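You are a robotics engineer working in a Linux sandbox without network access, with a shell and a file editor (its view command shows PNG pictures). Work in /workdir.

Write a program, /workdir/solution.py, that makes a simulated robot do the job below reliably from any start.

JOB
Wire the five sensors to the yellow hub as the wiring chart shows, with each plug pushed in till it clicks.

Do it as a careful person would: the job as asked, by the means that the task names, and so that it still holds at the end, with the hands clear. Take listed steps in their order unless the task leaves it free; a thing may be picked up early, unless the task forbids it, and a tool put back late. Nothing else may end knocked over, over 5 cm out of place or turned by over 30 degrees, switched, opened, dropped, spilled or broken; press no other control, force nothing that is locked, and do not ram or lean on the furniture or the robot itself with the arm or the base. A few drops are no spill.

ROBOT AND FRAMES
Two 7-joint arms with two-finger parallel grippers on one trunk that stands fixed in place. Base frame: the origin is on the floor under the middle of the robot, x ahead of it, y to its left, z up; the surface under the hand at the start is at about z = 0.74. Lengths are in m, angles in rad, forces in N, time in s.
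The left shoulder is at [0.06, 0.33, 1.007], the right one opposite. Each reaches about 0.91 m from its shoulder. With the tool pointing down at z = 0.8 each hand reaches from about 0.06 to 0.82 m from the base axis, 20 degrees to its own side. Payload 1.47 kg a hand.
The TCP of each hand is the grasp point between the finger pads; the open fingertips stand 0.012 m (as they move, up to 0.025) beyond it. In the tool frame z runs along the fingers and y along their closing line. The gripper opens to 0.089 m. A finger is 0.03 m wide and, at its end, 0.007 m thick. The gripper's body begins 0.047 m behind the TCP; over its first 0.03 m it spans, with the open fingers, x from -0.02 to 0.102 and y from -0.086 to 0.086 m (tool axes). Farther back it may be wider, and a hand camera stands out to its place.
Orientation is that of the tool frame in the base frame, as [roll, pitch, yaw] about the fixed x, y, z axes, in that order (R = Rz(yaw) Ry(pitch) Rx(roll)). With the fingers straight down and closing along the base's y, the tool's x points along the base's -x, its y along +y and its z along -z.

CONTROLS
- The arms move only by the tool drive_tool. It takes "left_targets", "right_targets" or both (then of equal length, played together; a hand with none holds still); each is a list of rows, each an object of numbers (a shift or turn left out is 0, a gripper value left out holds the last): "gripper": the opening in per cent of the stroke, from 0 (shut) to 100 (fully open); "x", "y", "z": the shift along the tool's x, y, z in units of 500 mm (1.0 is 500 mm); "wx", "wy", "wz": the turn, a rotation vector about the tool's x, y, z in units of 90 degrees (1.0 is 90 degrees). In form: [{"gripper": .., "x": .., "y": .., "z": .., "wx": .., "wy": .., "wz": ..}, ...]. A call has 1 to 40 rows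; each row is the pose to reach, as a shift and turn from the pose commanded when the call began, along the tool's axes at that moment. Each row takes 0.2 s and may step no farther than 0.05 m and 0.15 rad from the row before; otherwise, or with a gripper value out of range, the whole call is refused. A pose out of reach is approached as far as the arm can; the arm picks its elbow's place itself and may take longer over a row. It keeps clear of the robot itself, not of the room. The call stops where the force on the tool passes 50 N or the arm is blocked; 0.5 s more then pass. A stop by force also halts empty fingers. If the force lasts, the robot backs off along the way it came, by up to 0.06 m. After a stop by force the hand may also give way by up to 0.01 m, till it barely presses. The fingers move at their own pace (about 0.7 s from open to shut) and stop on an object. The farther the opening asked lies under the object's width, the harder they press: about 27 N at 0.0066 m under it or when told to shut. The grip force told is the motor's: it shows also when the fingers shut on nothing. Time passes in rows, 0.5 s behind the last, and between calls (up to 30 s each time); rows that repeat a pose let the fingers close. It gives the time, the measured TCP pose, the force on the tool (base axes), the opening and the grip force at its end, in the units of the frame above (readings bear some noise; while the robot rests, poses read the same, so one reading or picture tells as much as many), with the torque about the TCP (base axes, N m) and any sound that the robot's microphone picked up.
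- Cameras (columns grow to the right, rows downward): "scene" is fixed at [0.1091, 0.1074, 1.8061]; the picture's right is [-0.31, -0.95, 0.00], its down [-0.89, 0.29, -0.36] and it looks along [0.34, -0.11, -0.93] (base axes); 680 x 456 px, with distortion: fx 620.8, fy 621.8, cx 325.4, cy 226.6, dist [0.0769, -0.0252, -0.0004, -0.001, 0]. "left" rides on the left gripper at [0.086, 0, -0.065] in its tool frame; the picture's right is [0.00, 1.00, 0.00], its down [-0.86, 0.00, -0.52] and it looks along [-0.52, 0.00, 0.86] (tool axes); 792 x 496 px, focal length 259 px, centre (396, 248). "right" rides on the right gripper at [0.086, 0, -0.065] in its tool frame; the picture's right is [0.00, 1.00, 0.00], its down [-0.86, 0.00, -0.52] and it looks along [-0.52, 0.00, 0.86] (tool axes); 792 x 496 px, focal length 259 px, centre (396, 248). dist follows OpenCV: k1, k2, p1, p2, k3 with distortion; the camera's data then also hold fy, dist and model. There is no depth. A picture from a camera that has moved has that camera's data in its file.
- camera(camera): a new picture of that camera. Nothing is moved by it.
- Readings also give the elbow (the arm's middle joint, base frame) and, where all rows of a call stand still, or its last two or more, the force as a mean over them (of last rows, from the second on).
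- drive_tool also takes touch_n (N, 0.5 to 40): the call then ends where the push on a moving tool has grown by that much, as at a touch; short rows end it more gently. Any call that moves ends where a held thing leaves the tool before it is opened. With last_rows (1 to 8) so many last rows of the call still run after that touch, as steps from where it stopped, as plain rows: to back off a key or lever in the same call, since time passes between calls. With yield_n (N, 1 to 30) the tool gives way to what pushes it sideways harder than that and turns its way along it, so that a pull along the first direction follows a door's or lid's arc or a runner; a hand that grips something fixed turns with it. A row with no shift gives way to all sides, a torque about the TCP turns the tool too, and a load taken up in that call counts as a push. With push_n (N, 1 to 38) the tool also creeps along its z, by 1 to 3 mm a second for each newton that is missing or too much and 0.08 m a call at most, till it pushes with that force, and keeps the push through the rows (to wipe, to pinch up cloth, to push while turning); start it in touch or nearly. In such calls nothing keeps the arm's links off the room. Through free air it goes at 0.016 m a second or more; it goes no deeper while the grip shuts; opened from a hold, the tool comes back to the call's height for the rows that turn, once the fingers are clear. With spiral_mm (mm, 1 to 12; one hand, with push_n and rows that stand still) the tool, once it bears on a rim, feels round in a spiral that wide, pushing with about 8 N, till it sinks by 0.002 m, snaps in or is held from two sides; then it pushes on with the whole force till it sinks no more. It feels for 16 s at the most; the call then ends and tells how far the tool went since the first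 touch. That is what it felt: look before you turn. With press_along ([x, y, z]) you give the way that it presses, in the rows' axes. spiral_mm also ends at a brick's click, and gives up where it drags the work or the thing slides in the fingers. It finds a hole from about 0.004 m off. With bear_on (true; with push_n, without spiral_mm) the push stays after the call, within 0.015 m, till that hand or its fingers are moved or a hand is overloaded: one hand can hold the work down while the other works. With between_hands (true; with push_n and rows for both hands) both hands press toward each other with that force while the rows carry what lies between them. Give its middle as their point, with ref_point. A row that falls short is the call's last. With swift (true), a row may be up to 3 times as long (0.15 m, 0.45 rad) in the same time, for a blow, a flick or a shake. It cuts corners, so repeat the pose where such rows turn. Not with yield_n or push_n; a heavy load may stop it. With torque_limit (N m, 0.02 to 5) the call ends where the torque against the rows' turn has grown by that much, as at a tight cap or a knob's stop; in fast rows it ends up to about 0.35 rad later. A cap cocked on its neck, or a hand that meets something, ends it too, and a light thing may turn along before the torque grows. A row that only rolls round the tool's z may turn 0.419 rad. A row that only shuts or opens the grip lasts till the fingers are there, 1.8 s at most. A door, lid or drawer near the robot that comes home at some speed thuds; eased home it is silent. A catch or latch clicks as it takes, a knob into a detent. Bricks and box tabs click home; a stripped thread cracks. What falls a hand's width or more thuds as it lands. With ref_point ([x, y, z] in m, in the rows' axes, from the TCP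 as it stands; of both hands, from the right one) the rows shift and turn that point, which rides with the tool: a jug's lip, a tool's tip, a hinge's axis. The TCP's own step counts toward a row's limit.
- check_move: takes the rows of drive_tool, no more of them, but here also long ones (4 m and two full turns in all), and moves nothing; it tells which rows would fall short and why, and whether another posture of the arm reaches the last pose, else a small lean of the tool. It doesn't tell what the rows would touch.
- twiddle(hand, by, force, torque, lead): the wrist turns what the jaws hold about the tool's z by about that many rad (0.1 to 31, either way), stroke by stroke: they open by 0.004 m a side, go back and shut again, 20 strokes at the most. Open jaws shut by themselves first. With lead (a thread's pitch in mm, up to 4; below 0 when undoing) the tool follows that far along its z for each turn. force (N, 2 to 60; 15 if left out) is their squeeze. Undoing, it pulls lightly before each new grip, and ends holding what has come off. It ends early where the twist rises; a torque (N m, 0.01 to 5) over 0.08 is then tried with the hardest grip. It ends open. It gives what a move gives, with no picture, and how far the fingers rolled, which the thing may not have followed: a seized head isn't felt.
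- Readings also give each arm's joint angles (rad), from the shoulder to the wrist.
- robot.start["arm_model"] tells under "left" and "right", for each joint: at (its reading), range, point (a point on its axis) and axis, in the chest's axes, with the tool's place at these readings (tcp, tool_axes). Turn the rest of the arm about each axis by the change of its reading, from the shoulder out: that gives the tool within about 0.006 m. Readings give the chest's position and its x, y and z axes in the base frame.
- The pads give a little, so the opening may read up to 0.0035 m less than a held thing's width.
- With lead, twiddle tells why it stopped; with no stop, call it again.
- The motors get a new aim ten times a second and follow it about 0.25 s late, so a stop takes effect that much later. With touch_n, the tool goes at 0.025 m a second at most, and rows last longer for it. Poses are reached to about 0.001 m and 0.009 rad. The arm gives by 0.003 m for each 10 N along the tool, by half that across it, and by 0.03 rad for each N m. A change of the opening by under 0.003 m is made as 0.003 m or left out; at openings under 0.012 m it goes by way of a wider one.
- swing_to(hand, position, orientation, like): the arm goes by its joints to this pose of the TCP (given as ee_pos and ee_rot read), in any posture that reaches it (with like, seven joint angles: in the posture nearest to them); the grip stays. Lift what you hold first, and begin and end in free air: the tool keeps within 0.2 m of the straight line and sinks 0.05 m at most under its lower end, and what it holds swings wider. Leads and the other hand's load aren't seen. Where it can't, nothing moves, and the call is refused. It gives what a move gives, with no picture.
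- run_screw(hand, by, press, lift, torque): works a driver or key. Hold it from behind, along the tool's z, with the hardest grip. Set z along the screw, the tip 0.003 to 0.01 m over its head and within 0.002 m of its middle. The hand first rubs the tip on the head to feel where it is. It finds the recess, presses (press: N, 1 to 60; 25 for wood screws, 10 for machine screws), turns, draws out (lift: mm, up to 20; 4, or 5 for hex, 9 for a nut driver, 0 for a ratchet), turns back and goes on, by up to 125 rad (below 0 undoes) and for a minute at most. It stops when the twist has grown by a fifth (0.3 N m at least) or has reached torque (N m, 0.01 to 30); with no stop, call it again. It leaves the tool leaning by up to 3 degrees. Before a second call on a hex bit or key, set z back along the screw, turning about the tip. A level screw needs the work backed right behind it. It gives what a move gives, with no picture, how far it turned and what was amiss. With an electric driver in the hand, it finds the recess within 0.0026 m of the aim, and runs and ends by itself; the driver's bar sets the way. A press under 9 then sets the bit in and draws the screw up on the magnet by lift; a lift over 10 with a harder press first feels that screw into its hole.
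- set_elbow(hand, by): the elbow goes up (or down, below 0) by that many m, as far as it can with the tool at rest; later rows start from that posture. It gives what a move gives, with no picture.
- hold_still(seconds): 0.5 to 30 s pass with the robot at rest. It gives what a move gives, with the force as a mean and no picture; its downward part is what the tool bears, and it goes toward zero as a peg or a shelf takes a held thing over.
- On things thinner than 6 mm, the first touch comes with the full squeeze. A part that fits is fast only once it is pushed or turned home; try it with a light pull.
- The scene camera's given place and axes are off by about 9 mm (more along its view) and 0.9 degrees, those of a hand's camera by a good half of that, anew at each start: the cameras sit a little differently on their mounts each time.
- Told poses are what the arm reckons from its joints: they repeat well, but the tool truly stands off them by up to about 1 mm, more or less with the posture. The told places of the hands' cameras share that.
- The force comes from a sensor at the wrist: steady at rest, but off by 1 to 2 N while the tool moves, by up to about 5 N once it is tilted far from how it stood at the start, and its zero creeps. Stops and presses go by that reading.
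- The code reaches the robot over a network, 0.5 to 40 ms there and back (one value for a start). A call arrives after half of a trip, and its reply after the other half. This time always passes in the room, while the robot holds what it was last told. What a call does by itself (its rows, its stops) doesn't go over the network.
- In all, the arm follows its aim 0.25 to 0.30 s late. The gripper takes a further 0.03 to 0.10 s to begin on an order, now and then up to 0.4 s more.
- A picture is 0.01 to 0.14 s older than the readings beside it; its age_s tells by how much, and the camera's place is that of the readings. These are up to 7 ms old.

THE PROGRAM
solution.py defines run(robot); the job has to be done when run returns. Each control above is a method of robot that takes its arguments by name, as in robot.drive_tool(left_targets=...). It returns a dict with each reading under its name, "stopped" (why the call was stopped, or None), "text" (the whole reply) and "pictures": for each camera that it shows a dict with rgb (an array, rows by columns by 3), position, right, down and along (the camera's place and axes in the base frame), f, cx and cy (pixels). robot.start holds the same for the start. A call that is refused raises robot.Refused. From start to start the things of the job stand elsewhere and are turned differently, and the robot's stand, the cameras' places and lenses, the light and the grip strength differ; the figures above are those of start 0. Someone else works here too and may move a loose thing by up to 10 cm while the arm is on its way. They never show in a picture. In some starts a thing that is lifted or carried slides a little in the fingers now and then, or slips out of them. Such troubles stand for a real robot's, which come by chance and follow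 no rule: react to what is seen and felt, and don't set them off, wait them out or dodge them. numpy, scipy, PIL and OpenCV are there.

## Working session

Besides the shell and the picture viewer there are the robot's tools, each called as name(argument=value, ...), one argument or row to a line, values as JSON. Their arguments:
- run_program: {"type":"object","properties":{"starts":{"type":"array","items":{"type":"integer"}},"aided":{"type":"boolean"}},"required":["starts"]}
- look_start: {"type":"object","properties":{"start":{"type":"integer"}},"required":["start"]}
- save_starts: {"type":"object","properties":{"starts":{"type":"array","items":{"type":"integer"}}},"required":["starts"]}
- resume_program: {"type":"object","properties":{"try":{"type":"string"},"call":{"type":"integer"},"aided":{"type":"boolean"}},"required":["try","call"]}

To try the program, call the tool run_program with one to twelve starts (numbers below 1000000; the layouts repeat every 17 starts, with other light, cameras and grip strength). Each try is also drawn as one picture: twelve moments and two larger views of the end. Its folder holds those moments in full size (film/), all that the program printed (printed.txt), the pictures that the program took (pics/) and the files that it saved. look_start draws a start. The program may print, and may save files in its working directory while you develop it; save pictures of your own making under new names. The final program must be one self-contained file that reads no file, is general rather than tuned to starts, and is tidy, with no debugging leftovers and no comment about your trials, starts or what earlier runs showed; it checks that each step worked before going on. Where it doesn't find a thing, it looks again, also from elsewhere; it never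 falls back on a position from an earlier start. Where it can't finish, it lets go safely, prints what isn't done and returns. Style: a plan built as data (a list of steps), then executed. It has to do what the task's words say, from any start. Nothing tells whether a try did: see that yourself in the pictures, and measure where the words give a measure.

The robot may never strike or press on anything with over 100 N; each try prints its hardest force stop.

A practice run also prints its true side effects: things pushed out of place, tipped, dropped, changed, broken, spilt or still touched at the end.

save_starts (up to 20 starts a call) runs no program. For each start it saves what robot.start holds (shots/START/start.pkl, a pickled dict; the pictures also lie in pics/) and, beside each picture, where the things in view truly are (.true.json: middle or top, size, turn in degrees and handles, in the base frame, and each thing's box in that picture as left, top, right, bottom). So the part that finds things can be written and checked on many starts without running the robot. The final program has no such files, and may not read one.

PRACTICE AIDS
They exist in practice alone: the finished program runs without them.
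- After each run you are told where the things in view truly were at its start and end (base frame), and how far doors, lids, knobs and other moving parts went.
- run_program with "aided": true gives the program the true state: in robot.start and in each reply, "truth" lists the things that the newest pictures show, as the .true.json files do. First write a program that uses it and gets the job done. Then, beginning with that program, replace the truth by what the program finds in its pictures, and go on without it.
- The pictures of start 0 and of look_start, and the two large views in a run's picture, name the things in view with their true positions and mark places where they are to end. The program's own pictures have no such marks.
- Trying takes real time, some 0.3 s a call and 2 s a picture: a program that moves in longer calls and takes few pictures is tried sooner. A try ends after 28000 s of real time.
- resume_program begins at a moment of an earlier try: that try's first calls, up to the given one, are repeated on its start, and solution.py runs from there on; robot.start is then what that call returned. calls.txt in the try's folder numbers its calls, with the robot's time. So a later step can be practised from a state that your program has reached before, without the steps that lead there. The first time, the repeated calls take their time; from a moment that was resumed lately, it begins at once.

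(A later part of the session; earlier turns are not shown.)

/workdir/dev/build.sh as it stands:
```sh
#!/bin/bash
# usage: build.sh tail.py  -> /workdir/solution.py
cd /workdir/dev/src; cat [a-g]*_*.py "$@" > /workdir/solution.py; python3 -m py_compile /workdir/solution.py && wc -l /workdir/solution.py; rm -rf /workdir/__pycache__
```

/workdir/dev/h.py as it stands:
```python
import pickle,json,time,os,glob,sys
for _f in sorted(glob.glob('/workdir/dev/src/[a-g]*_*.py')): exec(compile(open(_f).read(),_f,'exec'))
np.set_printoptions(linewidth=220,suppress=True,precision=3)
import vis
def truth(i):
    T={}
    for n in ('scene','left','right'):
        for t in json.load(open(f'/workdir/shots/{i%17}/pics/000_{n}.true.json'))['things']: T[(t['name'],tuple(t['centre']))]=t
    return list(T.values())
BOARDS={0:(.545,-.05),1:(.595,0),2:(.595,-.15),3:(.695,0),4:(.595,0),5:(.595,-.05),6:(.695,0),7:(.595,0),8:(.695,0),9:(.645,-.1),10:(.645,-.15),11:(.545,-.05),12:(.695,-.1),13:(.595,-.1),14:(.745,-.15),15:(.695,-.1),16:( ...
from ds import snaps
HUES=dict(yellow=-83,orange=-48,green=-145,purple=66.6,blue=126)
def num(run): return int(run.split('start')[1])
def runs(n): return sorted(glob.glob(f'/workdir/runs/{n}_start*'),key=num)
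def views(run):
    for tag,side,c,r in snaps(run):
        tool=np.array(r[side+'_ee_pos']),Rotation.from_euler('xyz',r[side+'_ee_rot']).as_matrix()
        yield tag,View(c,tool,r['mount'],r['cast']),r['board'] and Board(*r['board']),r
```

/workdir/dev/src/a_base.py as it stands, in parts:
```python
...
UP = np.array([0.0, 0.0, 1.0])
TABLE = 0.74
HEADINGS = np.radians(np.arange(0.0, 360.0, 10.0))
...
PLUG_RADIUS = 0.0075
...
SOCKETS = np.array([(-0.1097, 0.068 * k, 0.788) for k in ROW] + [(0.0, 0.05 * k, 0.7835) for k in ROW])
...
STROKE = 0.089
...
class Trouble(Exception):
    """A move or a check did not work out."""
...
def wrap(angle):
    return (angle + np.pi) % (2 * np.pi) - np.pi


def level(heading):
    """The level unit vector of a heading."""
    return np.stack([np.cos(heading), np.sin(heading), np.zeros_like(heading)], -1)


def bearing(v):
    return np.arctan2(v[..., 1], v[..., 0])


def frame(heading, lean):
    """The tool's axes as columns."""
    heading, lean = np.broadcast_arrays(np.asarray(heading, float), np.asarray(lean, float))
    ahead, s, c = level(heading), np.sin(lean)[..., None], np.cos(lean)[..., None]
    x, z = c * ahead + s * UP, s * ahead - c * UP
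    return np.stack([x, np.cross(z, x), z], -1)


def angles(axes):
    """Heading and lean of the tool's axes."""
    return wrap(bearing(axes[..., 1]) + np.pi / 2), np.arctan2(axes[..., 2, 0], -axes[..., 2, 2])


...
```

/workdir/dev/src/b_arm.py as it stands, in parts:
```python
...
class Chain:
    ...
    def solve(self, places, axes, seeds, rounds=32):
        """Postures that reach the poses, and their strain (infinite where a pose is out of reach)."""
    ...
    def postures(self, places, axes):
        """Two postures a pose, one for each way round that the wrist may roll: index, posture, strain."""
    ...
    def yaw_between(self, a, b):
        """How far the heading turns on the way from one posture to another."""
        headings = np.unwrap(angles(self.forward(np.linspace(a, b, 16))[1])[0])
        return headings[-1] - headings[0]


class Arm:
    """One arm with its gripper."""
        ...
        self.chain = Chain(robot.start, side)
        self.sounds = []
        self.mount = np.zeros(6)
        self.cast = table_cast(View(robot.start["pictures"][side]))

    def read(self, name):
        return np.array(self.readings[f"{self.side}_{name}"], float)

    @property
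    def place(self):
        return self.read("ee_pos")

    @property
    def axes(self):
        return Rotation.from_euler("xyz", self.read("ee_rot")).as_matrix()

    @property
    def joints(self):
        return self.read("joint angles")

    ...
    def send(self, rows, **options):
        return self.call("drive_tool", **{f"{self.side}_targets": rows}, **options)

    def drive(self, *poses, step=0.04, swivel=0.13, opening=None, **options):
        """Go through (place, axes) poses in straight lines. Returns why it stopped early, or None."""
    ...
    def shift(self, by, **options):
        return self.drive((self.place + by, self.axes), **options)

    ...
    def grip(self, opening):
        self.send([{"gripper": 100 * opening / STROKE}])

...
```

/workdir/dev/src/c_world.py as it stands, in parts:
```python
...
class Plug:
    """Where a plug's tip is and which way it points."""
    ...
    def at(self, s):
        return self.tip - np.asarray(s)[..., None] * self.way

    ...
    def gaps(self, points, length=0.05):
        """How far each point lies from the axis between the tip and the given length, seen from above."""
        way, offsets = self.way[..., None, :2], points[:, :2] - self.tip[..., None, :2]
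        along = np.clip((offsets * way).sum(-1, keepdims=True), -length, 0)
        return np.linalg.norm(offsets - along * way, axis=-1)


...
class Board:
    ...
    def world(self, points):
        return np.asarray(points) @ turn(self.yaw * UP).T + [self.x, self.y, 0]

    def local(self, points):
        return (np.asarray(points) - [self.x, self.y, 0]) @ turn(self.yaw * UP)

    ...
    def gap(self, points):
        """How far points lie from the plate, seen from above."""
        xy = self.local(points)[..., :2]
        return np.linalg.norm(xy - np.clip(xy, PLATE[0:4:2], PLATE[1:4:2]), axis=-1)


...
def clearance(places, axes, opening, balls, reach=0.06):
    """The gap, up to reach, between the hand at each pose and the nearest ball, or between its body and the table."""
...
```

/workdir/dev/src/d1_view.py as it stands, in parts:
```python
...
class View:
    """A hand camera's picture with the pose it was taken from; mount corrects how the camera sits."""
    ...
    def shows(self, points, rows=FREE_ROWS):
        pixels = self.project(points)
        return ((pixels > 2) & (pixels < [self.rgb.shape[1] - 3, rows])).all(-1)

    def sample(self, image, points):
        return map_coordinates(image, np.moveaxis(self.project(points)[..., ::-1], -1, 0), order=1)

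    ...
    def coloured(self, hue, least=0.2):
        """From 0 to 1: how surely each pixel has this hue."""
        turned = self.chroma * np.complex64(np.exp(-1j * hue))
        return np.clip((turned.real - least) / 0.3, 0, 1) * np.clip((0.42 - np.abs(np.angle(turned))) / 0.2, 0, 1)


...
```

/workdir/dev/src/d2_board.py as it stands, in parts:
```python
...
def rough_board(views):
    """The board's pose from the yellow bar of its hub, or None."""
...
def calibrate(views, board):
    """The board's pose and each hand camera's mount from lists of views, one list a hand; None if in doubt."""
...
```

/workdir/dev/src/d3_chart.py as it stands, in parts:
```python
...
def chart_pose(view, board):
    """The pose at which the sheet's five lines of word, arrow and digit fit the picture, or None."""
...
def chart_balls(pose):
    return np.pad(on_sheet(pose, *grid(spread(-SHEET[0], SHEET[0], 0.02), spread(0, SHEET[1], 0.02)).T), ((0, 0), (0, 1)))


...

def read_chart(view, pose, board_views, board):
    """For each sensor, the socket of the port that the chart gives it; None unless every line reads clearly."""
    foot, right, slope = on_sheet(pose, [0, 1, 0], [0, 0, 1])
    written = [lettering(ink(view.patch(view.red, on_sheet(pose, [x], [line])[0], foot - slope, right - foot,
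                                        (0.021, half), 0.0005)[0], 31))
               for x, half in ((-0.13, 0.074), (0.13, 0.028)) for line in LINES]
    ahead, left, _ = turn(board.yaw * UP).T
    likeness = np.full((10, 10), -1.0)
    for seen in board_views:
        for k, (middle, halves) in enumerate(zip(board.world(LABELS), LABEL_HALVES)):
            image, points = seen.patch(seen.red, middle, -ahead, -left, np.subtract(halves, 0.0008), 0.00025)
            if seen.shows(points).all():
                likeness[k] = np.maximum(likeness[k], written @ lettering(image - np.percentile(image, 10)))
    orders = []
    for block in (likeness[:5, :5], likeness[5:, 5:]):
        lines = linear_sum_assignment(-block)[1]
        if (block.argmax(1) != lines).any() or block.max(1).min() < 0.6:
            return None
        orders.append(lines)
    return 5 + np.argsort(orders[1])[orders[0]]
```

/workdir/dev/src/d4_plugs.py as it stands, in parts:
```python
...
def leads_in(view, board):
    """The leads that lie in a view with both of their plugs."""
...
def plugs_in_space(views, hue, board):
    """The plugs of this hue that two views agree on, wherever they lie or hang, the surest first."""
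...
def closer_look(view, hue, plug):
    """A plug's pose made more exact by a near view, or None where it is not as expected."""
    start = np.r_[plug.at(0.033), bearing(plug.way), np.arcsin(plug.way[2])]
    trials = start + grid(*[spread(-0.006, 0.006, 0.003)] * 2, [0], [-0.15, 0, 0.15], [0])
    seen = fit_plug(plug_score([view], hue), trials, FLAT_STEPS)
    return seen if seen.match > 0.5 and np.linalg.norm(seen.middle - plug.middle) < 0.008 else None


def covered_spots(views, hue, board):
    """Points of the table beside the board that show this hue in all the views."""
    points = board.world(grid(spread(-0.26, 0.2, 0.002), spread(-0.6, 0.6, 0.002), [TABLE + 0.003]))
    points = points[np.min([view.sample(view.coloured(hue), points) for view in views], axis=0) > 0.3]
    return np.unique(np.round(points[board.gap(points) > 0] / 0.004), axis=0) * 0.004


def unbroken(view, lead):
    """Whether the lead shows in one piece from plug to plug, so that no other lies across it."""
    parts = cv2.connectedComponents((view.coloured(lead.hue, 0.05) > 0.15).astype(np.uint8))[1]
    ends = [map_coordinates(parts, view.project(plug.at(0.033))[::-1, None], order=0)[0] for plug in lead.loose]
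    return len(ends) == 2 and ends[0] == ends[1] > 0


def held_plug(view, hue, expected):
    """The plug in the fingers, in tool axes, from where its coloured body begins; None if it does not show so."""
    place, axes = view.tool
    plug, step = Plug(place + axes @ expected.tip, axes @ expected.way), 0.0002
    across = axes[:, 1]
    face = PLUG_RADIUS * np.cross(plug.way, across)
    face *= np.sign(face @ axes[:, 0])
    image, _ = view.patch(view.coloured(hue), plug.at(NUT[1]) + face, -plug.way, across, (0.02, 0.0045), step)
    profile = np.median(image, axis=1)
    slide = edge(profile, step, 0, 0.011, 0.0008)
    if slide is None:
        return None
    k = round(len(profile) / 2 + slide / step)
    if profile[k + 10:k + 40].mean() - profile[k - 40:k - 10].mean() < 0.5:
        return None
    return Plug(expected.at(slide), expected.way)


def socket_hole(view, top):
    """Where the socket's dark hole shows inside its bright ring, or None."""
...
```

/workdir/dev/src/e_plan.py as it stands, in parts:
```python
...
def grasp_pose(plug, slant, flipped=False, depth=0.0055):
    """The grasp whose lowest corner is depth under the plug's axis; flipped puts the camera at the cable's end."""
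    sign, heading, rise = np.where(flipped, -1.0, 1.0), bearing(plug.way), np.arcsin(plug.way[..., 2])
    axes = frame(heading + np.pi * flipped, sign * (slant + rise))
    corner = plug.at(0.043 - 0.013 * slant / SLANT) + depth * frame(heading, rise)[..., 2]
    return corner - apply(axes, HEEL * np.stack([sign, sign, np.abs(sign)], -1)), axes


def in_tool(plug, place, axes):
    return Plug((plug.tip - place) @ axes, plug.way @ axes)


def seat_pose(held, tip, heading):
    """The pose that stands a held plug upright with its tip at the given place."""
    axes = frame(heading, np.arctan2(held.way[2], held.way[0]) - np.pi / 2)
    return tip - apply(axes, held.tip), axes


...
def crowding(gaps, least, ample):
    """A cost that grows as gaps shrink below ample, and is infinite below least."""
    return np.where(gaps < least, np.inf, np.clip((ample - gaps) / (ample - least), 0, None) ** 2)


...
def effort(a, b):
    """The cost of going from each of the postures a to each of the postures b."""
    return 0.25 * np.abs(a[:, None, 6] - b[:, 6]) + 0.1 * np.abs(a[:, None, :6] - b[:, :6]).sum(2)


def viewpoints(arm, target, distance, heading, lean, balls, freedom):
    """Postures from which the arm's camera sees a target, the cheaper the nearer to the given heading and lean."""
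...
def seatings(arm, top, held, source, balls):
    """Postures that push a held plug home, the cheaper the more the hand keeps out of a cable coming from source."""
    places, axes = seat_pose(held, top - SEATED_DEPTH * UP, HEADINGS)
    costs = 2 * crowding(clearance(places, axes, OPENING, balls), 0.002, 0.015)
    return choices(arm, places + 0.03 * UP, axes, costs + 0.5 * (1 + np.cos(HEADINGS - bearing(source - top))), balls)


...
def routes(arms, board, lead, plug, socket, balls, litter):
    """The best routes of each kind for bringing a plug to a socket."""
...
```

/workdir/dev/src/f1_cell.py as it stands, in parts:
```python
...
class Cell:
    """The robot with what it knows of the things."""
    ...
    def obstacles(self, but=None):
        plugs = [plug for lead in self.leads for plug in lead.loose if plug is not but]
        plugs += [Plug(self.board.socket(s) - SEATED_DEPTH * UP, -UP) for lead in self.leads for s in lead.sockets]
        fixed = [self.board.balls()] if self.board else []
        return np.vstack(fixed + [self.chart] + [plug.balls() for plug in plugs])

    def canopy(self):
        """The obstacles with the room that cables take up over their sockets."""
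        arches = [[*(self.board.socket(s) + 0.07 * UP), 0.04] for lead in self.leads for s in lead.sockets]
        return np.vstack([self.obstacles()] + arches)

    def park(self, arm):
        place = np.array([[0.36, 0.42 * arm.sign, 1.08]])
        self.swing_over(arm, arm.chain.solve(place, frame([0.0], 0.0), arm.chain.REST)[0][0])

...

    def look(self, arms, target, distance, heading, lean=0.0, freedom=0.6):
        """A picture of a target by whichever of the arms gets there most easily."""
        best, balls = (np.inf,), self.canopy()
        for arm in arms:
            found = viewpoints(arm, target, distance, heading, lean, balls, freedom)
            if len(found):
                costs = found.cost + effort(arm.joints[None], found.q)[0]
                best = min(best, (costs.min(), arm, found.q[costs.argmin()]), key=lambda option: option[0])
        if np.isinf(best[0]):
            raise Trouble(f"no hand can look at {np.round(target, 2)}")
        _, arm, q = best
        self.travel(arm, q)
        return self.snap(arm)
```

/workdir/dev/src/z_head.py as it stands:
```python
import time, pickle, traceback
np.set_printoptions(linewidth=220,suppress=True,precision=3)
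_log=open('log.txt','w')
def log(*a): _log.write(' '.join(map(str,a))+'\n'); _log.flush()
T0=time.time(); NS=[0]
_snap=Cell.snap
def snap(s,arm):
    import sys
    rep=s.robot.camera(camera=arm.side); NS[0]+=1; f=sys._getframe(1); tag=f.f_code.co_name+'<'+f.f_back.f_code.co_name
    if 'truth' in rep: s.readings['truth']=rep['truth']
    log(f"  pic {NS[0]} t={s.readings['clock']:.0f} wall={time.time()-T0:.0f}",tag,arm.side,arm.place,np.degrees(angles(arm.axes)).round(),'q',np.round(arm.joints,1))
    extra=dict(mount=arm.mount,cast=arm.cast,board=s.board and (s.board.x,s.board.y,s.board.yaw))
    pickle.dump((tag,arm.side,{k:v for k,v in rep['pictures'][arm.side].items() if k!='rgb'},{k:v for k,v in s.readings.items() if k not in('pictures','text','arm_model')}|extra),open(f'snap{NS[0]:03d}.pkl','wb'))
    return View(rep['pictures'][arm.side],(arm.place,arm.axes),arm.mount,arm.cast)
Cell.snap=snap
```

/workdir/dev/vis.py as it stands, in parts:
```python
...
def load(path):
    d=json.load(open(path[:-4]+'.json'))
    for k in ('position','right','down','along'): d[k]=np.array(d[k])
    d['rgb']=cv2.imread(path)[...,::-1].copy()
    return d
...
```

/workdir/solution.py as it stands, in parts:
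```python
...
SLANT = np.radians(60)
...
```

View /workdir/tmp/a.png

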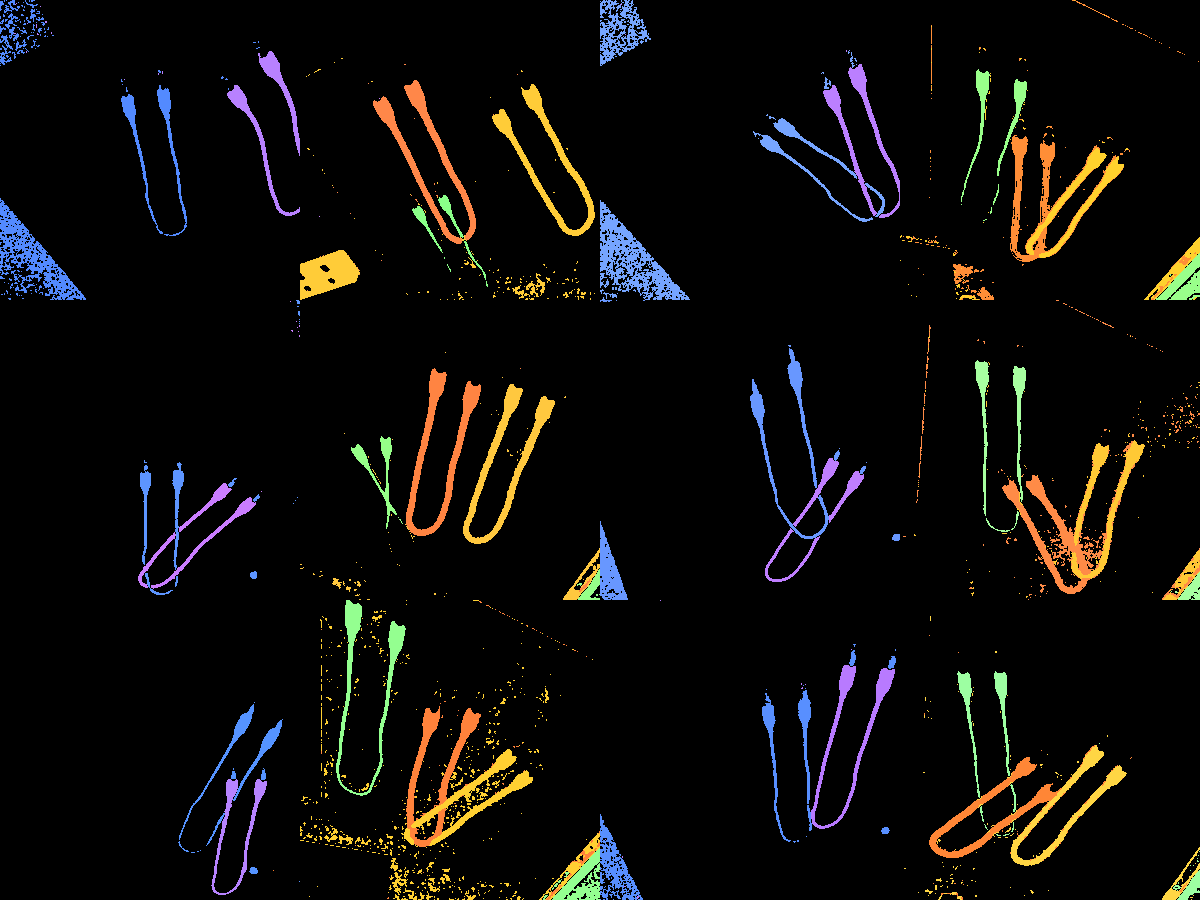

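```bash
cd /workdir/dev; python3 - <<'E'
s=open('src/d4_plugs.py').read()
a=s.index("def unbroken"); b=s.index("def held_plug")
s=s[:a]+s[b:]
s=s.replace("view.sample(view.coloured(hue), points) for view in views], axis=0) > 0.3]","view.sample(view.coloured(hue, 0.15), points) for view in views], axis=0) > 0.25]")
open('src/d4_plugs.py','w').write(s)

s=open('src/f1_cell.py').read()
s=s[:s.index("    def look(self")]+'''    def look(self, arms, target, distance, heading, lean=0.0, freedom=0.6):
        """A picture of a target by whichever of the arms gets there most easily, and that arm."""
        best, balls = (np.inf,), self.canopy()
        for arm in arms:
            found = viewpoints(arm, target, distance, heading, lean, balls, freedom)
            if len(found):
                costs = found.cost + effort(arm.joints[None], found.q)[0] + 3 * max(0, -arm.sign * target[1])
                best = min(best, (costs.min(), arm, found.q[costs.argmin()]), key=lambda option: option[0])
        if np.isinf(best[0]):
            raise Trouble(f"no hand can look at {np.round(target, 2)}")
        _, arm, q = best
        self.travel(arm, q)
        return self.snap(arm), arm

    def look_twice(self, target, distance, heading):
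        """Two pictures of a target from places side by side."""
        view, arm = self.look(self.arms, target, distance, heading, freedom=1.2)
        places, axes = arm.place + np.outer([0.12, -0.12], arm.axes[:, 1]), np.array([arm.axes] * 2)
        q, strain = arm.chain.solve(places, axes, arm.joints)
        costs = strain + 2 * crowding(clearance(places, axes, STROKE, self.canopy()), 0.02, 0.05)
        if np.isinf(costs.min()):
            raise Trouble("there is no room for a second view")
        arm.drive((places[costs.argmin()], arm.axes))
        return [view, self.snap(arm)]

    def carry(self, arm, held, q, goal, height):
        """Bring the held plug to a pose, no lower than height on the way, turning the way that posture q needs."""
        (heading, lean), (last_heading, last_lean) = angles(arm.axes), angles(goal[1])
        yaw = arm.chain.yaw_between(arm.joints, q)
        yaw += wrap(last_heading - heading - yaw)
        start, end = arm.place + arm.axes @ held.middle, goal[0] + goal[1] @ held.middle
        shares = np.linspace(0, 1, int(max(abs(yaw) / 0.3, np.linalg.norm(end - start) / 0.04)) + 3)
        axes = frame(heading + yaw * shares, lean + (last_lean - lean) * shares)
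        places = start + (end - start) * shares[:, None] - axes @ held.middle
        places[:, 2] = np.maximum(places[:, 2], height - (axes @ held.tip)[:, 2])
        arm.go(*zip(places, axes), goal)


'''
open('src/f1_cell.py','w').write(s)
E
cat > src/f2_survey.py <<'E'
# ---------------------------------------------------------------- taking stock

class Survey(Cell):
    """The steps that find the things."""

    def __init__(self, robot):
        super().__init__(robot)
        self.chart_view, self.board_views, self.ports = None, [], None

    def find_board(self, attempt):
        if attempt:
            target = np.array([0.62, 0.2 * (-1) ** attempt, TABLE])
            views = [self.look(self.arms, target, 0.48, np.pi, np.radians(-20))[0]]
        else:
            views = [View(self.robot.start["pictures"][arm.side], neutral=arm.cast) for arm in self.arms]
        self.board = rough_board(views)
        if self.board is None:
            raise Trouble("the yellow hub is not in sight")

    def find_chart(self, attempt):
        target = self.board.world([0.18, (0, 0.08, -0.08)[attempt % 3], 0.87])
        self.chart_view, _ = self.look(self.arms, target, 0.39 + 0.01 * attempt, np.pi + self.board.yaw, np.radians(-45))
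        pose = chart_pose(self.chart_view, self.board)
        if pose is None:
            raise Trouble("the chart is not in sight")
        self.chart, self.sheet = chart_balls(pose), pose

    def measure_board(self, attempt):
        """Find the board exactly, and with it how the two hand cameras sit."""
        views = []
        for arm in self.arms:
            arm.grip(STROKE)
            target = self.board.world([-0.09, (0.02 + 0.02 * attempt) * arm.sign, 0.76])
            views.append([self.look([arm], target, distance, np.pi + self.board.yaw + arm.sign * heading, lean)[0]
                          for distance, heading, lean in ((0.25, 0.17, 0.0), (0.26, 1.3, 0.09), (0.17, 0.52, -0.26))])
        self.board = rough_board([own[0] for own in views]) or self.board
        result = calibrate(views, self.board)
        if result is None:
            raise Trouble("the board's labels do not show clearly")
        self.board, (self.arms[0].mount, self.arms[1].mount) = result
        self.board_views += views[0] + views[1]

    def read_chart(self, attempt):
        if attempt:
            self.find_chart(attempt)
        self.ports = chart_ports(self.chart_view, self.sheet, self.board_views, self.board)
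        if self.ports is None:
            raise Trouble("the chart does not read clearly")

    def find_leads(self, attempt):
        x, y = ((-0.1, 0.38), (0.0, 0.3), (-0.15, 0.5), (-0.2, 0.28))[attempt % 4]
        for arm in self.arms[::-1]:
            view, _ = self.look([arm], self.board.world([x, y * arm.sign, TABLE]), 0.38, np.pi, freedom=0.4)
            for lead in leads_in(view, self.board):
                own_side = self.board.local(lead.loose[0].tip)[1] * arm.sign > 0
                if own_side and all(abs(wrap(lead.hue - other.hue)) > 0.25 for other in self.leads):
                    self.leads.append(lead)
        if len(self.leads) < len(self.ports):
            raise Trouble(f"only {len(self.leads)} leads are in sight")

    def rescan(self, target, distance, heading):
        """Look at a place and bring up to date what is known of the leads; returns those of which a loose plug shows."""
        views, seen = self.look_twice(target, distance, heading), []
        for lead in self.leads:
            lead.spots = covered_spots(views, lead.hue, self.board)
            if len(lead.sockets) < 2:
                seated = [self.board.socket(socket) + 0.017 * UP for socket in lead.sockets]
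                plugs = [plug for plug in plugs_in_space(views, lead.hue, self.board)
                         if all(np.linalg.norm(plug.middle - place) > 0.015 for place in seated)]
                if plugs:
                    lead.loose = plugs[:2 - len(lead.sockets)]
                    seen.append(lead)
        return seen

    def find(self, lead):
        """Find a loose plug of the lead: where one was last seen, else all around the board."""
        last = np.mean([plug.at(0.06) for plug in lead.loose], axis=0) * [1, 1, 0] + TABLE * UP
        side = np.sign(self.board.local(last)[1])
        around = [(-0.08, 0.15 * side), (0.08, 0.2 * side), (-0.1, 0.38 * side), (-0.08, -0.15 * side),
                  (0.08, -0.2 * side), (-0.22, 0.2 * side), (-0.1, -0.38 * side)]
        for target in [last] + [self.board.world([x, y, TABLE]) for x, y in around]:
            try:
                if lead in self.rescan(target, 0.32, np.pi):
                    return
            except Trouble as trouble:
                print(trouble)
        raise Trouble("no loose plug of the lead is in sight")


E
sed -i 's/^def read_chart(/def chart_ports(/' src/d3_chart.py
cat > src/f3_wiring.py <<'E'
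# ---------------------------------------------------------------- handling plugs

@dataclass
class Wire:
    """One line of the chart: its two sockets, the side of the board whose lead is to join them, and that lead."""
    sockets: tuple
    side: int
    lead: Lead = None


class Wiring(Survey):
    """The steps that move plugs."""

    def litter(self, lead, plug):
        """The covered spots of the table, without the plug's own."""
        own = lead.spots[plug.gaps(lead.spots, 0.1) > 0.0125]
        return np.vstack([own] + [other.spots for other in self.leads if other is not lead])

    def best_route(self, lead, socket):
        options = [(route.cost + 8 * self.board.gap(plug.middle), route) for plug in lead.loose for route in routes(
            self.arms, self.board, lead, plug, socket, self.obstacles(but=plug), self.litter(lead, plug))]
        cost, route = min(options, key=lambda option: option[0], default=(np.inf, None))
        if np.isinf(cost):
            raise Trouble("no hand can get at the plug")
        return route

    def close_on(self, arm, plug, slant, flipped):
        """From just above the grasp: go down to the plug and grip it. Returns how it lies in the hand."""
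        if slant == SLANT and plug.flat:
            place, axes = grasp_pose(plug, slant, flipped, PLUG_RADIUS - 0.002)
            arm.go((place, axes), step=0.01)
            if arm.shift(-0.005 * UP, step=0.001, touch_n=2.5):
                table = (arm.place + arm.axes @ HEEL)[2]
                plug = replace(plug, tip=plug.tip + np.clip(table - TABLE, -0.003, 0.003) * UP)
                arm.shift(0.001 * UP)
        else:
            arm.drive(grasp_pose(plug, slant, flipped), step=0.005, touch_n=3)
        arm.grip(0)
        if not arm.holds_plug:
            raise Trouble("the fingers did not close on the plug")
        return in_tool(plug, arm.place, arm.axes)

    def pick_up(self, lead, route):
        arm, (place, axes) = route.arm, grasp_pose(route.plug, route.slant, route.flipped)
        near = place + 0.04 * UP - 0.03 * axes[:, 2]
        self.travel(arm, arm.chain.solve(near[None], axes[None], route.q)[0][0])
        plug = closer_look(self.snap(arm), lead.hue, route.plug)
        if plug is None:
            raise Trouble("the plug is not where it was seen")
        place, axes = grasp_pose(plug, route.slant, route.flipped)
        arm.go((place + 0.02 * UP, axes), opening=OPENING, step=0.012)
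        return self.close_on(arm, plug, route.slant, route.flipped)

    def lay_down(self, arm, held, route):
        place, axes = grasp_pose(route.stage, route.slant, route.flipped)
        start = arm.place + arm.axes @ held.middle
        across = self.board.gap(np.linspace(start, route.stage.middle, 20)).min() < 0.03
        self.carry(arm, held, route.stage_q, (place + 0.012 * UP, axes), 0.86 if across else TABLE + 0.035)
        arm.shift(-0.014 * UP, step=0.003, touch_n=2)

    def regrasp(self, arm, plug, slant):
        """Keep the plug on the table between the loosened fingers while they tilt to the slanted grasp."""
        arm.grip(0.02)
        arm.go(*[grasp_pose(plug, tilt, depth=0.005) for tilt in np.linspace(slant, SLANT, 10)])
        return self.close_on(arm, plug, SLANT, False)

    def take(self, lead, socket):
        """Get a plug of the lead into the slanted grasp of a hand that can reach the socket."""
        for _ in range(4):
            self.find(lead)
            route = self.best_route(lead, socket)
            arm, held = route.arm, self.pick_up(lead, route)
            if route.stage is not None:
                self.lay_down(arm, held, route)
                lead.loose[lead.loose.index(route.plug)] = route.plug = route.stage
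                if route.flipped or route.taker is not arm:
                    self.let_go(arm)
                    continue
                held = self.regrasp(arm, route.stage, route.slant)
            return arm, route.plug, held
        raise Trouble("the plug does not come to lie within reach")

    def let_go(self, arm):
        arm.grip(OPENING)
        arm.shift(0.03 * UP - 0.05 * arm.axes[:, 2], step=0.02)

    def hover(self, arm, lead, plug, held, socket):
        """Bring the plug over the socket and look at both. Returns the heading, the hold and the socket's top."""
        top = self.board.socket(socket)
        seats = seatings(arm, top, held, plug.at(0.12), self.obstacles(but=plug))
        if not len(seats):
            raise Trouble("the hand cannot stand the plug over its socket")
        best = (effort(arm.joints[None], seats.q)[0] + seats.cost).argmin()
        heading = HEADINGS[seats.index[best]]
        height = 0.86 if any(other.sockets for other in self.leads) else 0.82
        self.carry(arm, held, seats.q[best], seat_pose(held, top + 0.045 * UP, heading), height)
        view = self.snap(arm)
        held, hole = held_plug(view, lead.hue, held), socket_hole(view, top)
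        if held is None:
            raise Trouble("the plug does not sit right in the fingers")
        if hole is not None:
            top = hole + 0.5 * ((top - hole) @ level(heading)) * level(heading)
        return heading, held, top

    def insert(self, arm, heading, held, top):
        """Feel the plug into the socket and push it till it clicks."""
        heard = len(arm.sounds)
        arm.go(seat_pose(held, top + 0.004 * UP, heading), step=0.012)
        if not arm.shift(-0.014 * UP, step=0.002, touch_n=3):
            raise Trouble("the plug met no socket")
        touch = arm.place[2]
        arm.send([{}] * 3, push_n=7, spiral_mm=4, press_along=(-UP @ arm.axes).tolist(), ref_point=held.tip.tolist())
        if touch - arm.place[2] < 0.0013:
            raise Trouble("the plug did not find the hole")
        for travel in (0.013, 0.004):
            arm.shift(-travel * UP, step=0.001, yield_n=1)
            if arm.heard("snap", heard):
                return
        raise Trouble("the plug did not click")

    def put_back(self, arm, lead, held, plug):
        """Draw the plug out of a socket that it would not go into, and lay it where it was taken from."""
        arm.shift(0.03 * UP, step=0.005, yield_n=2)
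        place, axes = grasp_pose(plug, SLANT)
        _, q, _ = arm.chain.postures(place[None], axes[None])
        self.carry(arm, held, q[effort(arm.joints[None], q)[0].argmin()], (place + 0.025 * UP, axes), 0.86)
        arm.shift(-0.027 * UP, step=0.003, touch_n=2)

    def plug_in(self, wire, end, attempt):
        lead, socket = wire.lead, wire.sockets[end]
        try:
            arm, plug, held = self.take(lead, socket)
            try:
                self.insert(arm, *self.hover(arm, lead, plug, held, socket))
            except Trouble:
                if arm.holds_plug:
                    self.put_back(arm, lead, held, plug)
                raise
            lead.sockets.append(socket)
            lead.loose = [other for other in lead.loose if other is not plug] or [plug]
        finally:
            for arm in self.arms:
                if arm.place[2] < 0.9:
                    self.let_go(arm)

    def choose_lead(self, wire, attempt):
        """The unused lead nearest to the board, if possible on the wire's side of it."""
        def cost(lead):
            y = np.mean([self.board.local(plug.middle)[1] for plug in lead.loose])
            return abs(y) + (y * wire.side < 0)

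        wire.lead = min((lead for lead in self.leads if not lead.sockets), key=cost)

    def clear_hands(self, attempt):
        for arm in self.arms:
            self.park(arm)


E
cat > src/g_run.py <<'E'
# ---------------------------------------------------------------- the plan

@dataclass
class Step:
    """What to do, and how often to try; the action raises Trouble when its check fails."""
    what: str
    action: callable
    arguments: tuple = ()
    tries: int = 4


def survey_plan(job):
    return [Step("find the board", job.find_board), Step("find the chart", job.find_chart),
            Step("measure the board", job.measure_board), Step("read the chart", job.read_chart),
            Step("find the leads", job.find_leads)]


def wiring_plan(job):
    """The chart's lines from the middle of the board outward, each served by a lead from its own side."""
    on_left = sum(job.board.local(lead.loose[0].middle)[1] > 0 for lead in job.leads)
    pairs = sorted(enumerate(job.ports), key=lambda pair: -SOCKETS[list(pair), 1].sum())
    sides = [1 if k < on_left else -1 for k in range(len(pairs))]
    wires = [Wire(tuple(sorted(pair, key=lambda s: -side * SOCKETS[s, 1])), side) for pair, side in zip(pairs, sides)]
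    steps = []
    for wire in sorted(wires, key=lambda wire: abs(SOCKETS[list(wire.sockets), 1].sum())):
        names = [f"sensor {s + 1} from the left" if s < 5 else f"port {s - 4}" for s in wire.sockets]
        steps.append(Step(f"choose a lead from {names[0]} to {names[1]}", job.choose_lead, (wire,)))
        steps += [Step(f"plug it into {name}", job.plug_in, (wire, end), tries=6) for end, name in enumerate(names)]
    return steps + [Step("clear the hands", job.clear_hands)]


def execute(plan):
    """Do the steps in turn; returns those that are not done."""
    for number, step in enumerate(plan):
        for attempt in range(step.tries):
            try:
                step.action(*step.arguments, attempt)
                print(f"done: {step.what}")
                break
            except Trouble as trouble:
                print(f"{step.what}: {trouble}")
        else:
            return plan[number:]
    return []


def run(robot):
    job = Wiring(robot)
    undone = execute(survey_plan(job)) or execute(wiring_plan(job))
    for step in undone:
        print(f"NOT DONE: {step.what}")
E
python3 - <<'E'
s=open('/workdir/dev/src/b_arm.py').read()
s=s.replace('''    @property
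    def holds_plug''','''    def heard(self, sound, since):
        return any(sound in sounds for sounds in self.sounds[since:])

    @property
    def holds_plug''')
open('/workdir/dev/src/b_arm.py','w').write(s)
E
cat >> src/z_head.py <<'E'
def print(*a): log('>>',*a)
NAMES=dict(yellow=-83,orange=-48,green=-145,purple=66.6,blue=126)
JOB=[None]
def cname(hue): return min(NAMES,key=lambda n:abs(wrap(hue-np.radians(NAMES[n]))))
def tplugs(name=None): return [t for t in JOB[0].readings.get('truth',[]) if t['name'].endswith('plug') and (name is None or t['name'].startswith(name))]
def tnear(p):
    T=tplugs()
    return min(T,key=lambda t:np.linalg.norm(t['centre']-p)) if T else None
def ps(p): return f"[{p.at(0.0235)} h{np.degrees(bearing(p.way))%360:.0f} r{np.degrees(np.arcsin(p.way[2])):.0f} m{p.match:.2f}]"
def ts(t): return t and f"<{t['name'][:2]} {t['centre']} h{(t['yaw']-90)%360:.0f} t{t['tilt']}>"
_init=Cell.__init__
def init(s,robot): _init(s,robot); JOB[0]=s
Cell.__init__=init
NC=[0]; VERB=[None]
_call=Arm.call
def call(a,control,**k):
    r=_call(a,control,**k); NC[0]+=1
    st=r.get('stopped'); short='short' in r['text'] and 'short of' 
    if VERB[0]:
        top,heading,held=VERB[0]; B=np.column_stack([level(heading),level(heading+np.pi/2),UP]); tip=a.place+a.axes@held.tip; t=tnear(tip+0.0235*UP)
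        tr=t and f"true {np.round((np.array(t['centre'])-0.0235*UP-top)@B*1e3)} tilt {t['tilt']}"
        opts={n:v for n,v in k.items() if n in('touch_n','yield_n','push_n','spiral_mm')}
        log(f"     t={r['clock']:.1f} {opts} tip {np.round((tip-top)@B*1e3,1)} {tr} lean {np.degrees(angles(a.axes)[1]):.1f} F {np.round(a.read('force')@B,1)} gf {a.read('gripper_force')} {r.get('heard') or ''} {(st or '')[:150] if 'spiral_mm' in k else ''}")
    elif r.get('heard') or (st and 'touch_n' not in k): log('     !!',control,r.get('heard'),st)
    a.last=r
    return r
Arm.call=call
_go=Arm.go
def go(a,*poses,**k):
    try: _go(a,*poses,**k)
    except Trouble:
        log('     SHORT',a.place,poses[-1][0],np.degrees(angles(a.axes)),np.degrees(angles(poses[-1][1])),np.round(a.joints,2),a.last['text'][:500]); raise
Arm.go=go
def wrapm(cls,name,before=None,after=None):
    f=getattr(cls,name)
    def g(s,*a,**k):
        if before: before(s,*a,**k)
        r=f(s,*a,**k)
        if after: after(s,r,*a,**k)
        return r
    g.__name__=name; setattr(cls,name,g)
wrapm(Survey,'find',after=lambda s,r,lead:log('  found',cname(lead.hue),*[ps(p)+str(ts(tnear(p.at(0.0235)))) for p in lead.loose],len(lead.spots)))
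wrapm(Wiring,'best_route',after=lambda s,r,lead,k:log(f'  route to {k}: cost {r.cost:.1f} {r.arm.side} slant {np.degrees(r.slant):.0f} flip {r.flipped}',ps(r.plug),r.stage and ('stage '+ps(r.stage)+' '+r.taker.side)))
def _closed(s,held,arm,plug,slant,flipped):
    p=Plug(arm.place+arm.axes@held.tip,arm.axes@held.way); t=tnear(p.at(0.0235)); B=np.column_stack([level(bearing(p.way)),level(bearing(p.way)+np.pi/2),UP])
    log(f"  closed w={arm.read('width')} gf={arm.read('gripper_force')} held {held.tip*1e3} plug z {p.tip[2]:.4f}",ts(t),t and np.round((t['centre']-p.at(0.0235))@B*1e3,1))
wrapm(Wiring,'close_on',after=_closed)
def _hov(s,r,arm,lead,plug,held,socket):
    heading,h2,top=r; B=np.column_stack([level(heading),level(heading+np.pi/2),UP])
    log(f"  hover socket {socket} heading {np.degrees(heading):.0f} slide {(held.tip-h2.tip)@held.way*1e3:.1f} hole {(top-s.board.socket(socket))@B*1e3}")
wrapm(Wiring,'hover',after=_hov)
_ins=Wiring.insert
def insert(s,arm,heading,held,top):
    VERB[0]=top,heading,held
    try: _ins(s,arm,heading,held,top)
    finally: VERB[0]=None
Wiring.insert=insert
_run=run
def run(robot):
    try: _run(robot)
    except Exception: log(traceback.format_exc())
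    log('END',JOB[0].readings['clock'],[(cname(l.hue),l.sockets) for l in JOB[0].leads])
    robot.camera(camera='scene')
E
./build.sh z_head.py
cat > t_dry.py <<'E'
from h import *
class R: pass
for r in runs('013'):
    V=list(views(r)); i=num(r)%17
    rb=R(); rb.start=pickle.load(open(f'../shots/{i}/start.pkl','rb')); c=Wiring(rb); t=time.time()
    c.board=V[-1][2]; c.chart=chart_balls(chart_pose(V[0][1],c.board)); c.ports=[7,5,9,6,8]
    for k,(_,v,_,_) in enumerate(V[-2:]):
        for l in leads_in(v,c.board):
            if (c.board.local(l.loose[0].tip)[1]>0)==k: c.leads.append(l); l.spots=covered_spots([v],l.hue,c.board)
    out=[]; t=time.time()
    for s in wiring_plan(c):
        if s.action==c.choose_lead:
            w=s.arguments[0]; c.choose_lead(w,0)
            try:
                x=c.best_route(w.lead,w.sockets[0]); out.append(f"{w.sockets}{x.arm.side[0]}{x.cost:.1f}"+(f"(s{np.degrees(x.slant):.0f} f{int(x.flipped)} {x.taker.side[0]} h{np.degrees(bearing(x.stage.way))%360:.0f} d{np.linalg.norm(x.stage.middle-x.plug.middle):.2f})" if x.stage else ''))
            except Trouble as e: out.append(str(e))
            w.lead.sockets=list(w.sockets); w.lead.loose=[]; w.lead.spots=w.lead.spots[:0]
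    print(i,*out,f'{time.time()-t:.0f}s')
E
python3 t_dry.py | sed 's/np.int64//g'
```

```text
1448 /workdir/solution.py
0 (6, 3)l2.3 (9, 2)r2.5 (0, 7)l2.2 (5, 1)l2.3 (4, 8)r2.9 5s
1 (6, 3)l2.3 (9, 2)r3.8(s0 f0 r h220 d0.06) (0, 7)l2.5 (5, 1)l2.2 (4, 8)r2.3 5s
2 (6, 3)r1.5 (9, 2)r2.7 (0, 7)l1.9 (5, 1)l2.7 (4, 8)r4.0(s0 f0 r h200 d0.06) 5s
3 (6, 3)l4.2(s0 f1 l h220 d0.08) (9, 2)r3.1(s0 f0 r h220 d0.02) (0, 7)l2.4 (5, 1)l4.5(s0 f0 l h140 d0.04) (4, 8)r4.5(s0 f1 r h220 d0.04) 4s
5 (6, 3)l2.0 (9, 2)r2.4 (0, 7)l2.8 (5, 1)l3.5(s0 f0 l h160 d0.03) (4, 8)r4.3(s20 f0 r h220 d0.03) 5s
9 (6, 3)l2.6(s0 f0 l h200 d0.03) (9, 2)r4.1(s0 f0 r h120 d0.01) (0, 7)l2.2 (5, 1)l2.7 (4, 8)r3.3(s0 f0 r h200 d0.03) 5s
10 (6, 3)l1.5 (9, 2)r4.5(s0 f0 r h120 d0.02) (0, 7)l1.5 (5, 1)l3.1 (4, 8)r1.7 5s
12 (6, 3)l2.2 (9, 2)r3.6(s0 f0 r h220 d0.15) (0, 7)l4.0(s0 f1 l h220 d0.03) (5, 1)l3.1(s0 f0 l h140 d0.04) (4, 8)r2.9 5s
14 (6, 3)l3.2(s0 f0 l h240 d0.02) (9, 2)r5.0(s0 f1 r h120 d0.04) (0, 7)l3.6(s0 f0 l h100 d0.09) (5, 1)l3.5(s0 f0 l h120 d0.04) (4, 8)r3.7(s0 f0 r h240 d0.04) 4s
16 (6, 3)l2.4 (9, 2)r3.1(s0 f0 r h200 d0.15) (0, 7)r3.5(s0 f0 r h140 d0.05) (5, 1)l1.9 (4, 8)r1.8 5s
```

run_program(
  starts=[0,13,3,9],
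  aided=true,
)

```text
start 0: the program ran to its end; ended at 167 s after 95 calls; force stops 0; side effects: none; picture: runs/014_start0/film.png
truly, at the start (base frame, m): yellow lead middle [0.615, 0.423, 0.743]; yellow plug middle [0.479, 0.429, 0.747], turned -83.0 degrees; yellow plug middle [0.485, 0.383, 0.747], turned -83.0 degrees; orange lead middle [0.499, 0.304, 0.743]; orange plug middle [0.362, 0.31, 0.747], turned -83.0 degrees; orange plug middle [0.368, 0.265, 0.747], turned -83.0 degrees; green lead middle [0.53, 0.172, 0.743]; green plug middle [0.397, 0.203, 0.747], turned -94.0 degrees; green plug middle [0.394, 0.158, 0.747], turned -94.0 degrees; purple lead middle [0.57, -0.336, 0.743]; purple plug middle [0.444, -0.285, 0.747], turned -103.0 degrees; purple plug middle [0.434, -0.329, 0.747], turned -103.0 degrees; blue lead middle [0.569, -0.47, 0.743]; blue plug middle [0.451, -0.401, 0.747], turned -111.0 degrees; blue plug middle [0.435, -0.444, 0.747], turned -111.0 degrees; wiring chart middle [0.757, -0.09, 0.873], turned -92.0 degrees
truly, at the end (base frame, m): yellow lead middle [0.615, 0.423, 0.743]; yellow plug middle [0.479, 0.429, 0.747], turned -83.0 degrees; yellow plug middle [0.485, 0.383, 0.747], turned -83.0 degrees; orange lead middle [0.499, 0.304, 0.743]; orange plug middle [0.362, 0.31, 0.747], turned -83.0 degrees; orange plug middle [0.369, 0.265, 0.747], turned -81.0 degrees; green lead middle [0.55, 0.094, 0.789]; green plug middle [0.544, -0.001, 0.796], turned -34.0 degrees; green plug middle [0.388, 0.142, 0.748], turned -95.0 degrees; purple lead middle [0.57, -0.336, 0.743]; purple plug middle [0.444, -0.285, 0.747], turned -103.0 degrees; purple plug middle [0.434, -0.329, 0.747],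 turned -103.0 degrees; blue lead middle [0.569, -0.47, 0.743]; blue plug middle [0.451, -0.401, 0.747], turned -111.0 degrees; blue plug middle [0.435, -0.444, 0.747], turned -111.0 degrees; wiring chart middle [0.757, -0.09, 0.873], turned -92.0 degrees

start 13: the program ran to its end; ended at 626 s after 273 calls; force stops 0; side effects: none; picture: runs/014_start13/film.png
truly, at the start (base frame, m): yellow lead middle [0.631, 0.338, 0.743]; yellow plug middle [0.507, 0.394, 0.747], turned -105.0 degrees; yellow plug middle [0.495, 0.349, 0.747], turned -105.0 degrees; orange lead middle [0.584, 0.215, 0.744]; orange plug middle [0.464, 0.278, 0.747], turned -104.0 degrees; orange plug middle [0.449, 0.234, 0.747], turned -105.0 degrees; green lead middle [0.647, 0.189, 0.744]; green plug middle [0.513, 0.168, 0.748], turned -73.0 degrees; green plug middle [0.525, 0.125, 0.747], turned -72.0 degrees; purple lead middle [0.599, -0.308, 0.743]; purple plug middle [0.461, -0.319, 0.747], turned -66.0 degrees; purple plug middle [0.479, -0.361, 0.747], turned -66.0 degrees; blue lead middle [0.629, -0.441, 0.743]; blue plug middle [0.493, -0.454, 0.747], turned -75.0 degrees; blue plug middle [0.505, -0.498, 0.747], turned -75.0 degrees
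truly, at the end (base frame, m): yellow lead middle [0.631, 0.338, 0.743]; yellow plug middle [0.507, 0.394, 0.747], turned -105.0 degrees; yellow plug middle [0.495, 0.349, 0.747], turned -105.0 degrees; orange lead middle [0.584, 0.228, 0.743]; orange plug middle [0.481, 0.327, 0.748], turned -123.0 degrees; orange plug middle [0.445, 0.242, 0.748], turned -106.0 degrees; green lead middle [0.54, -0.151, 0.819]; green plug middle [0.594, -0.05, 0.796], turned -11.0 degrees; green plug middle [0.484, -0.168, 0.8], turned 132.0 degrees; purple lead middle [0.534, -0.292, 0.758]; purple plug middle [0.479, -0.439, 0.748], turned -8.0 degrees; purple plug middle [0.568, -0.38, 0.747], turned 127.0 degrees; blue lead middle [0.629, -0.442, 0.743]; blue plug middle [0.495, -0.465, 0.748], turned -71.0 degrees; blue plug middle [0.505, -0.498, 0.747], turned -75.0 degrees; wiring chart middle [0.843, -0.21, 0.873], turned -95.0 degrees

start 3: the program ran to its end; ended at 254 s after 144 calls; force stops 0; side effects: none; picture: runs/014_start3/film.png
truly, at the start (base frame, m): yellow lead middle [0.676, 0.501, 0.743]; yellow plug middle [0.54, 0.486, 0.747], turned -74.0 degrees; yellow plug middle [0.553, 0.442, 0.747], turned -74.0 degrees; orange lead middle [0.62, 0.333, 0.743]; orange plug middle [0.485, 0.351, 0.747], turned -88.0 degrees; orange plug middle [0.487, 0.305, 0.747], turned -88.0 degrees; green lead middle [0.767, 0.312, 0.744]; green plug middle [0.632, 0.329, 0.748], turned -88.0 degrees; green plug middle [0.634, 0.284, 0.747], turned -87.0 degrees; purple lead middle [0.657, -0.215, 0.743]; purple plug middle [0.519, -0.232, 0.747], turned -64.0 degrees; purple plug middle [0.539, -0.272, 0.747], turned -64.0 degrees;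 blue lead middle [0.641, -0.396, 0.743]; blue plug middle [0.513, -0.352, 0.747], turned -99.0 degrees; blue plug middle [0.505, -0.397, 0.747], turned -99.0 degrees
truly, at the end (base frame, m): yellow lead middle [0.676, 0.501, 0.743]; yellow plug middle [0.54, 0.486, 0.747], turned -74.0 degrees; yellow plug middle [0.553, 0.442, 0.747], turned -74.0 degrees; orange lead middle [0.618, 0.329, 0.743]; orange plug middle [0.483, 0.351, 0.748], turned -88.0 degrees; orange plug middle [0.485, 0.305, 0.748], turned -90.0 degrees; green lead middle [0.758, 0.164, 0.778]; green plug middle [0.707, 0.362, 0.748], turned -161.0 degrees; green plug middle [0.694, 0.05, 0.796], turned -119.0 degrees; purple plug middle [0.519, -0.232, 0.747], turned -64.0 degrees; purple plug middle [0.539, -0.272, 0.747], turned -64.0 degrees; blue lead middle [0.641, -0.396, 0.743]; blue plug middle [0.513, -0.352, 0.747], turned -99.0 degrees; blue plug middle [0.505, -0.397, 0.747], turned -99.0 degrees; pencil middle [1.08, 0.45, 0.744], turned -76.0 degrees; wiring chart middle [0.964, -0.018, 0.873], turned -87.0 degrees

start 9: the program ran to its end; ended at 395 s after 235 calls; force stops 0; side effects: none; picture: runs/014_start9/film.png
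truly, at the start (base frame, m): yellow lead middle [0.571, 0.332, 0.743]; yellow plug middle [0.436, 0.349, 0.747], turned -87.0 degrees; yellow plug middle [0.438, 0.304, 0.747], turned -87.0 degrees; orange lead middle [0.587, 0.236, 0.743]; orange plug middle [0.452, 0.252, 0.747], turned -87.0 degrees; orange plug middle [0.454, 0.207, 0.747], turned -87.0 degrees; green lead middle [0.682, 0.195, 0.745]; green plug middle [0.551, 0.158, 0.747], turned 104.0 degrees; green plug middle [0.578, 0.12, 0.748], turned 131.0 degrees; purple lead middle [0.673, -0.409, 0.745]; purple plug middle [0.55, -0.339, 0.747], turned -112.0 degrees; purple plug middle [0.543, -0.384, 0.747], turned -111.0 degrees; blue lead middle [0.683, -0.437, 0.745]; blue plug middle [0.547, -0.459, 0.748], turned -71.0 degrees; blue plug middle [0.566, -0.503, 0.747], turned -72.0 degrees
truly, at the end (base frame, m): yellow lead middle [0.571, 0.332, 0.743]; yellow plug middle [0.436, 0.349, 0.747], turned -87.0 degrees; yellow plug middle [0.438, 0.304, 0.747], turned -87.0 degrees; orange lead middle [0.587, 0.236, 0.743]; orange plug middle [0.452, 0.252, 0.747], turned -87.0 degrees; orange plug middle [0.454, 0.207, 0.747], turned -87.0 degrees; green lead middle [0.612, 0.007, 0.798]; green plug middle [0.644, -0.05, 0.796], turned 157.0 degrees; green plug middle [0.532, -0.13, 0.784], turned 143.0 degrees; purple lead middle [0.673, -0.409, 0.745]; purple plug middle [0.55, -0.339, 0.747], turned -112.0 degrees; purple plug middle [0.543, -0.384, 0.747], turned -111.0 degrees; blue lead middle [0.683, -0.437, 0.745]; blue plug middle [0.547, -0.459, 0.748], turned -71.0 degrees; blue plug middle [0.566, -0.503, 0.747], turned -72.0 degrees; wiring chart middle [0.916, -0.036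, 0.873], turned -107.0 degrees
```

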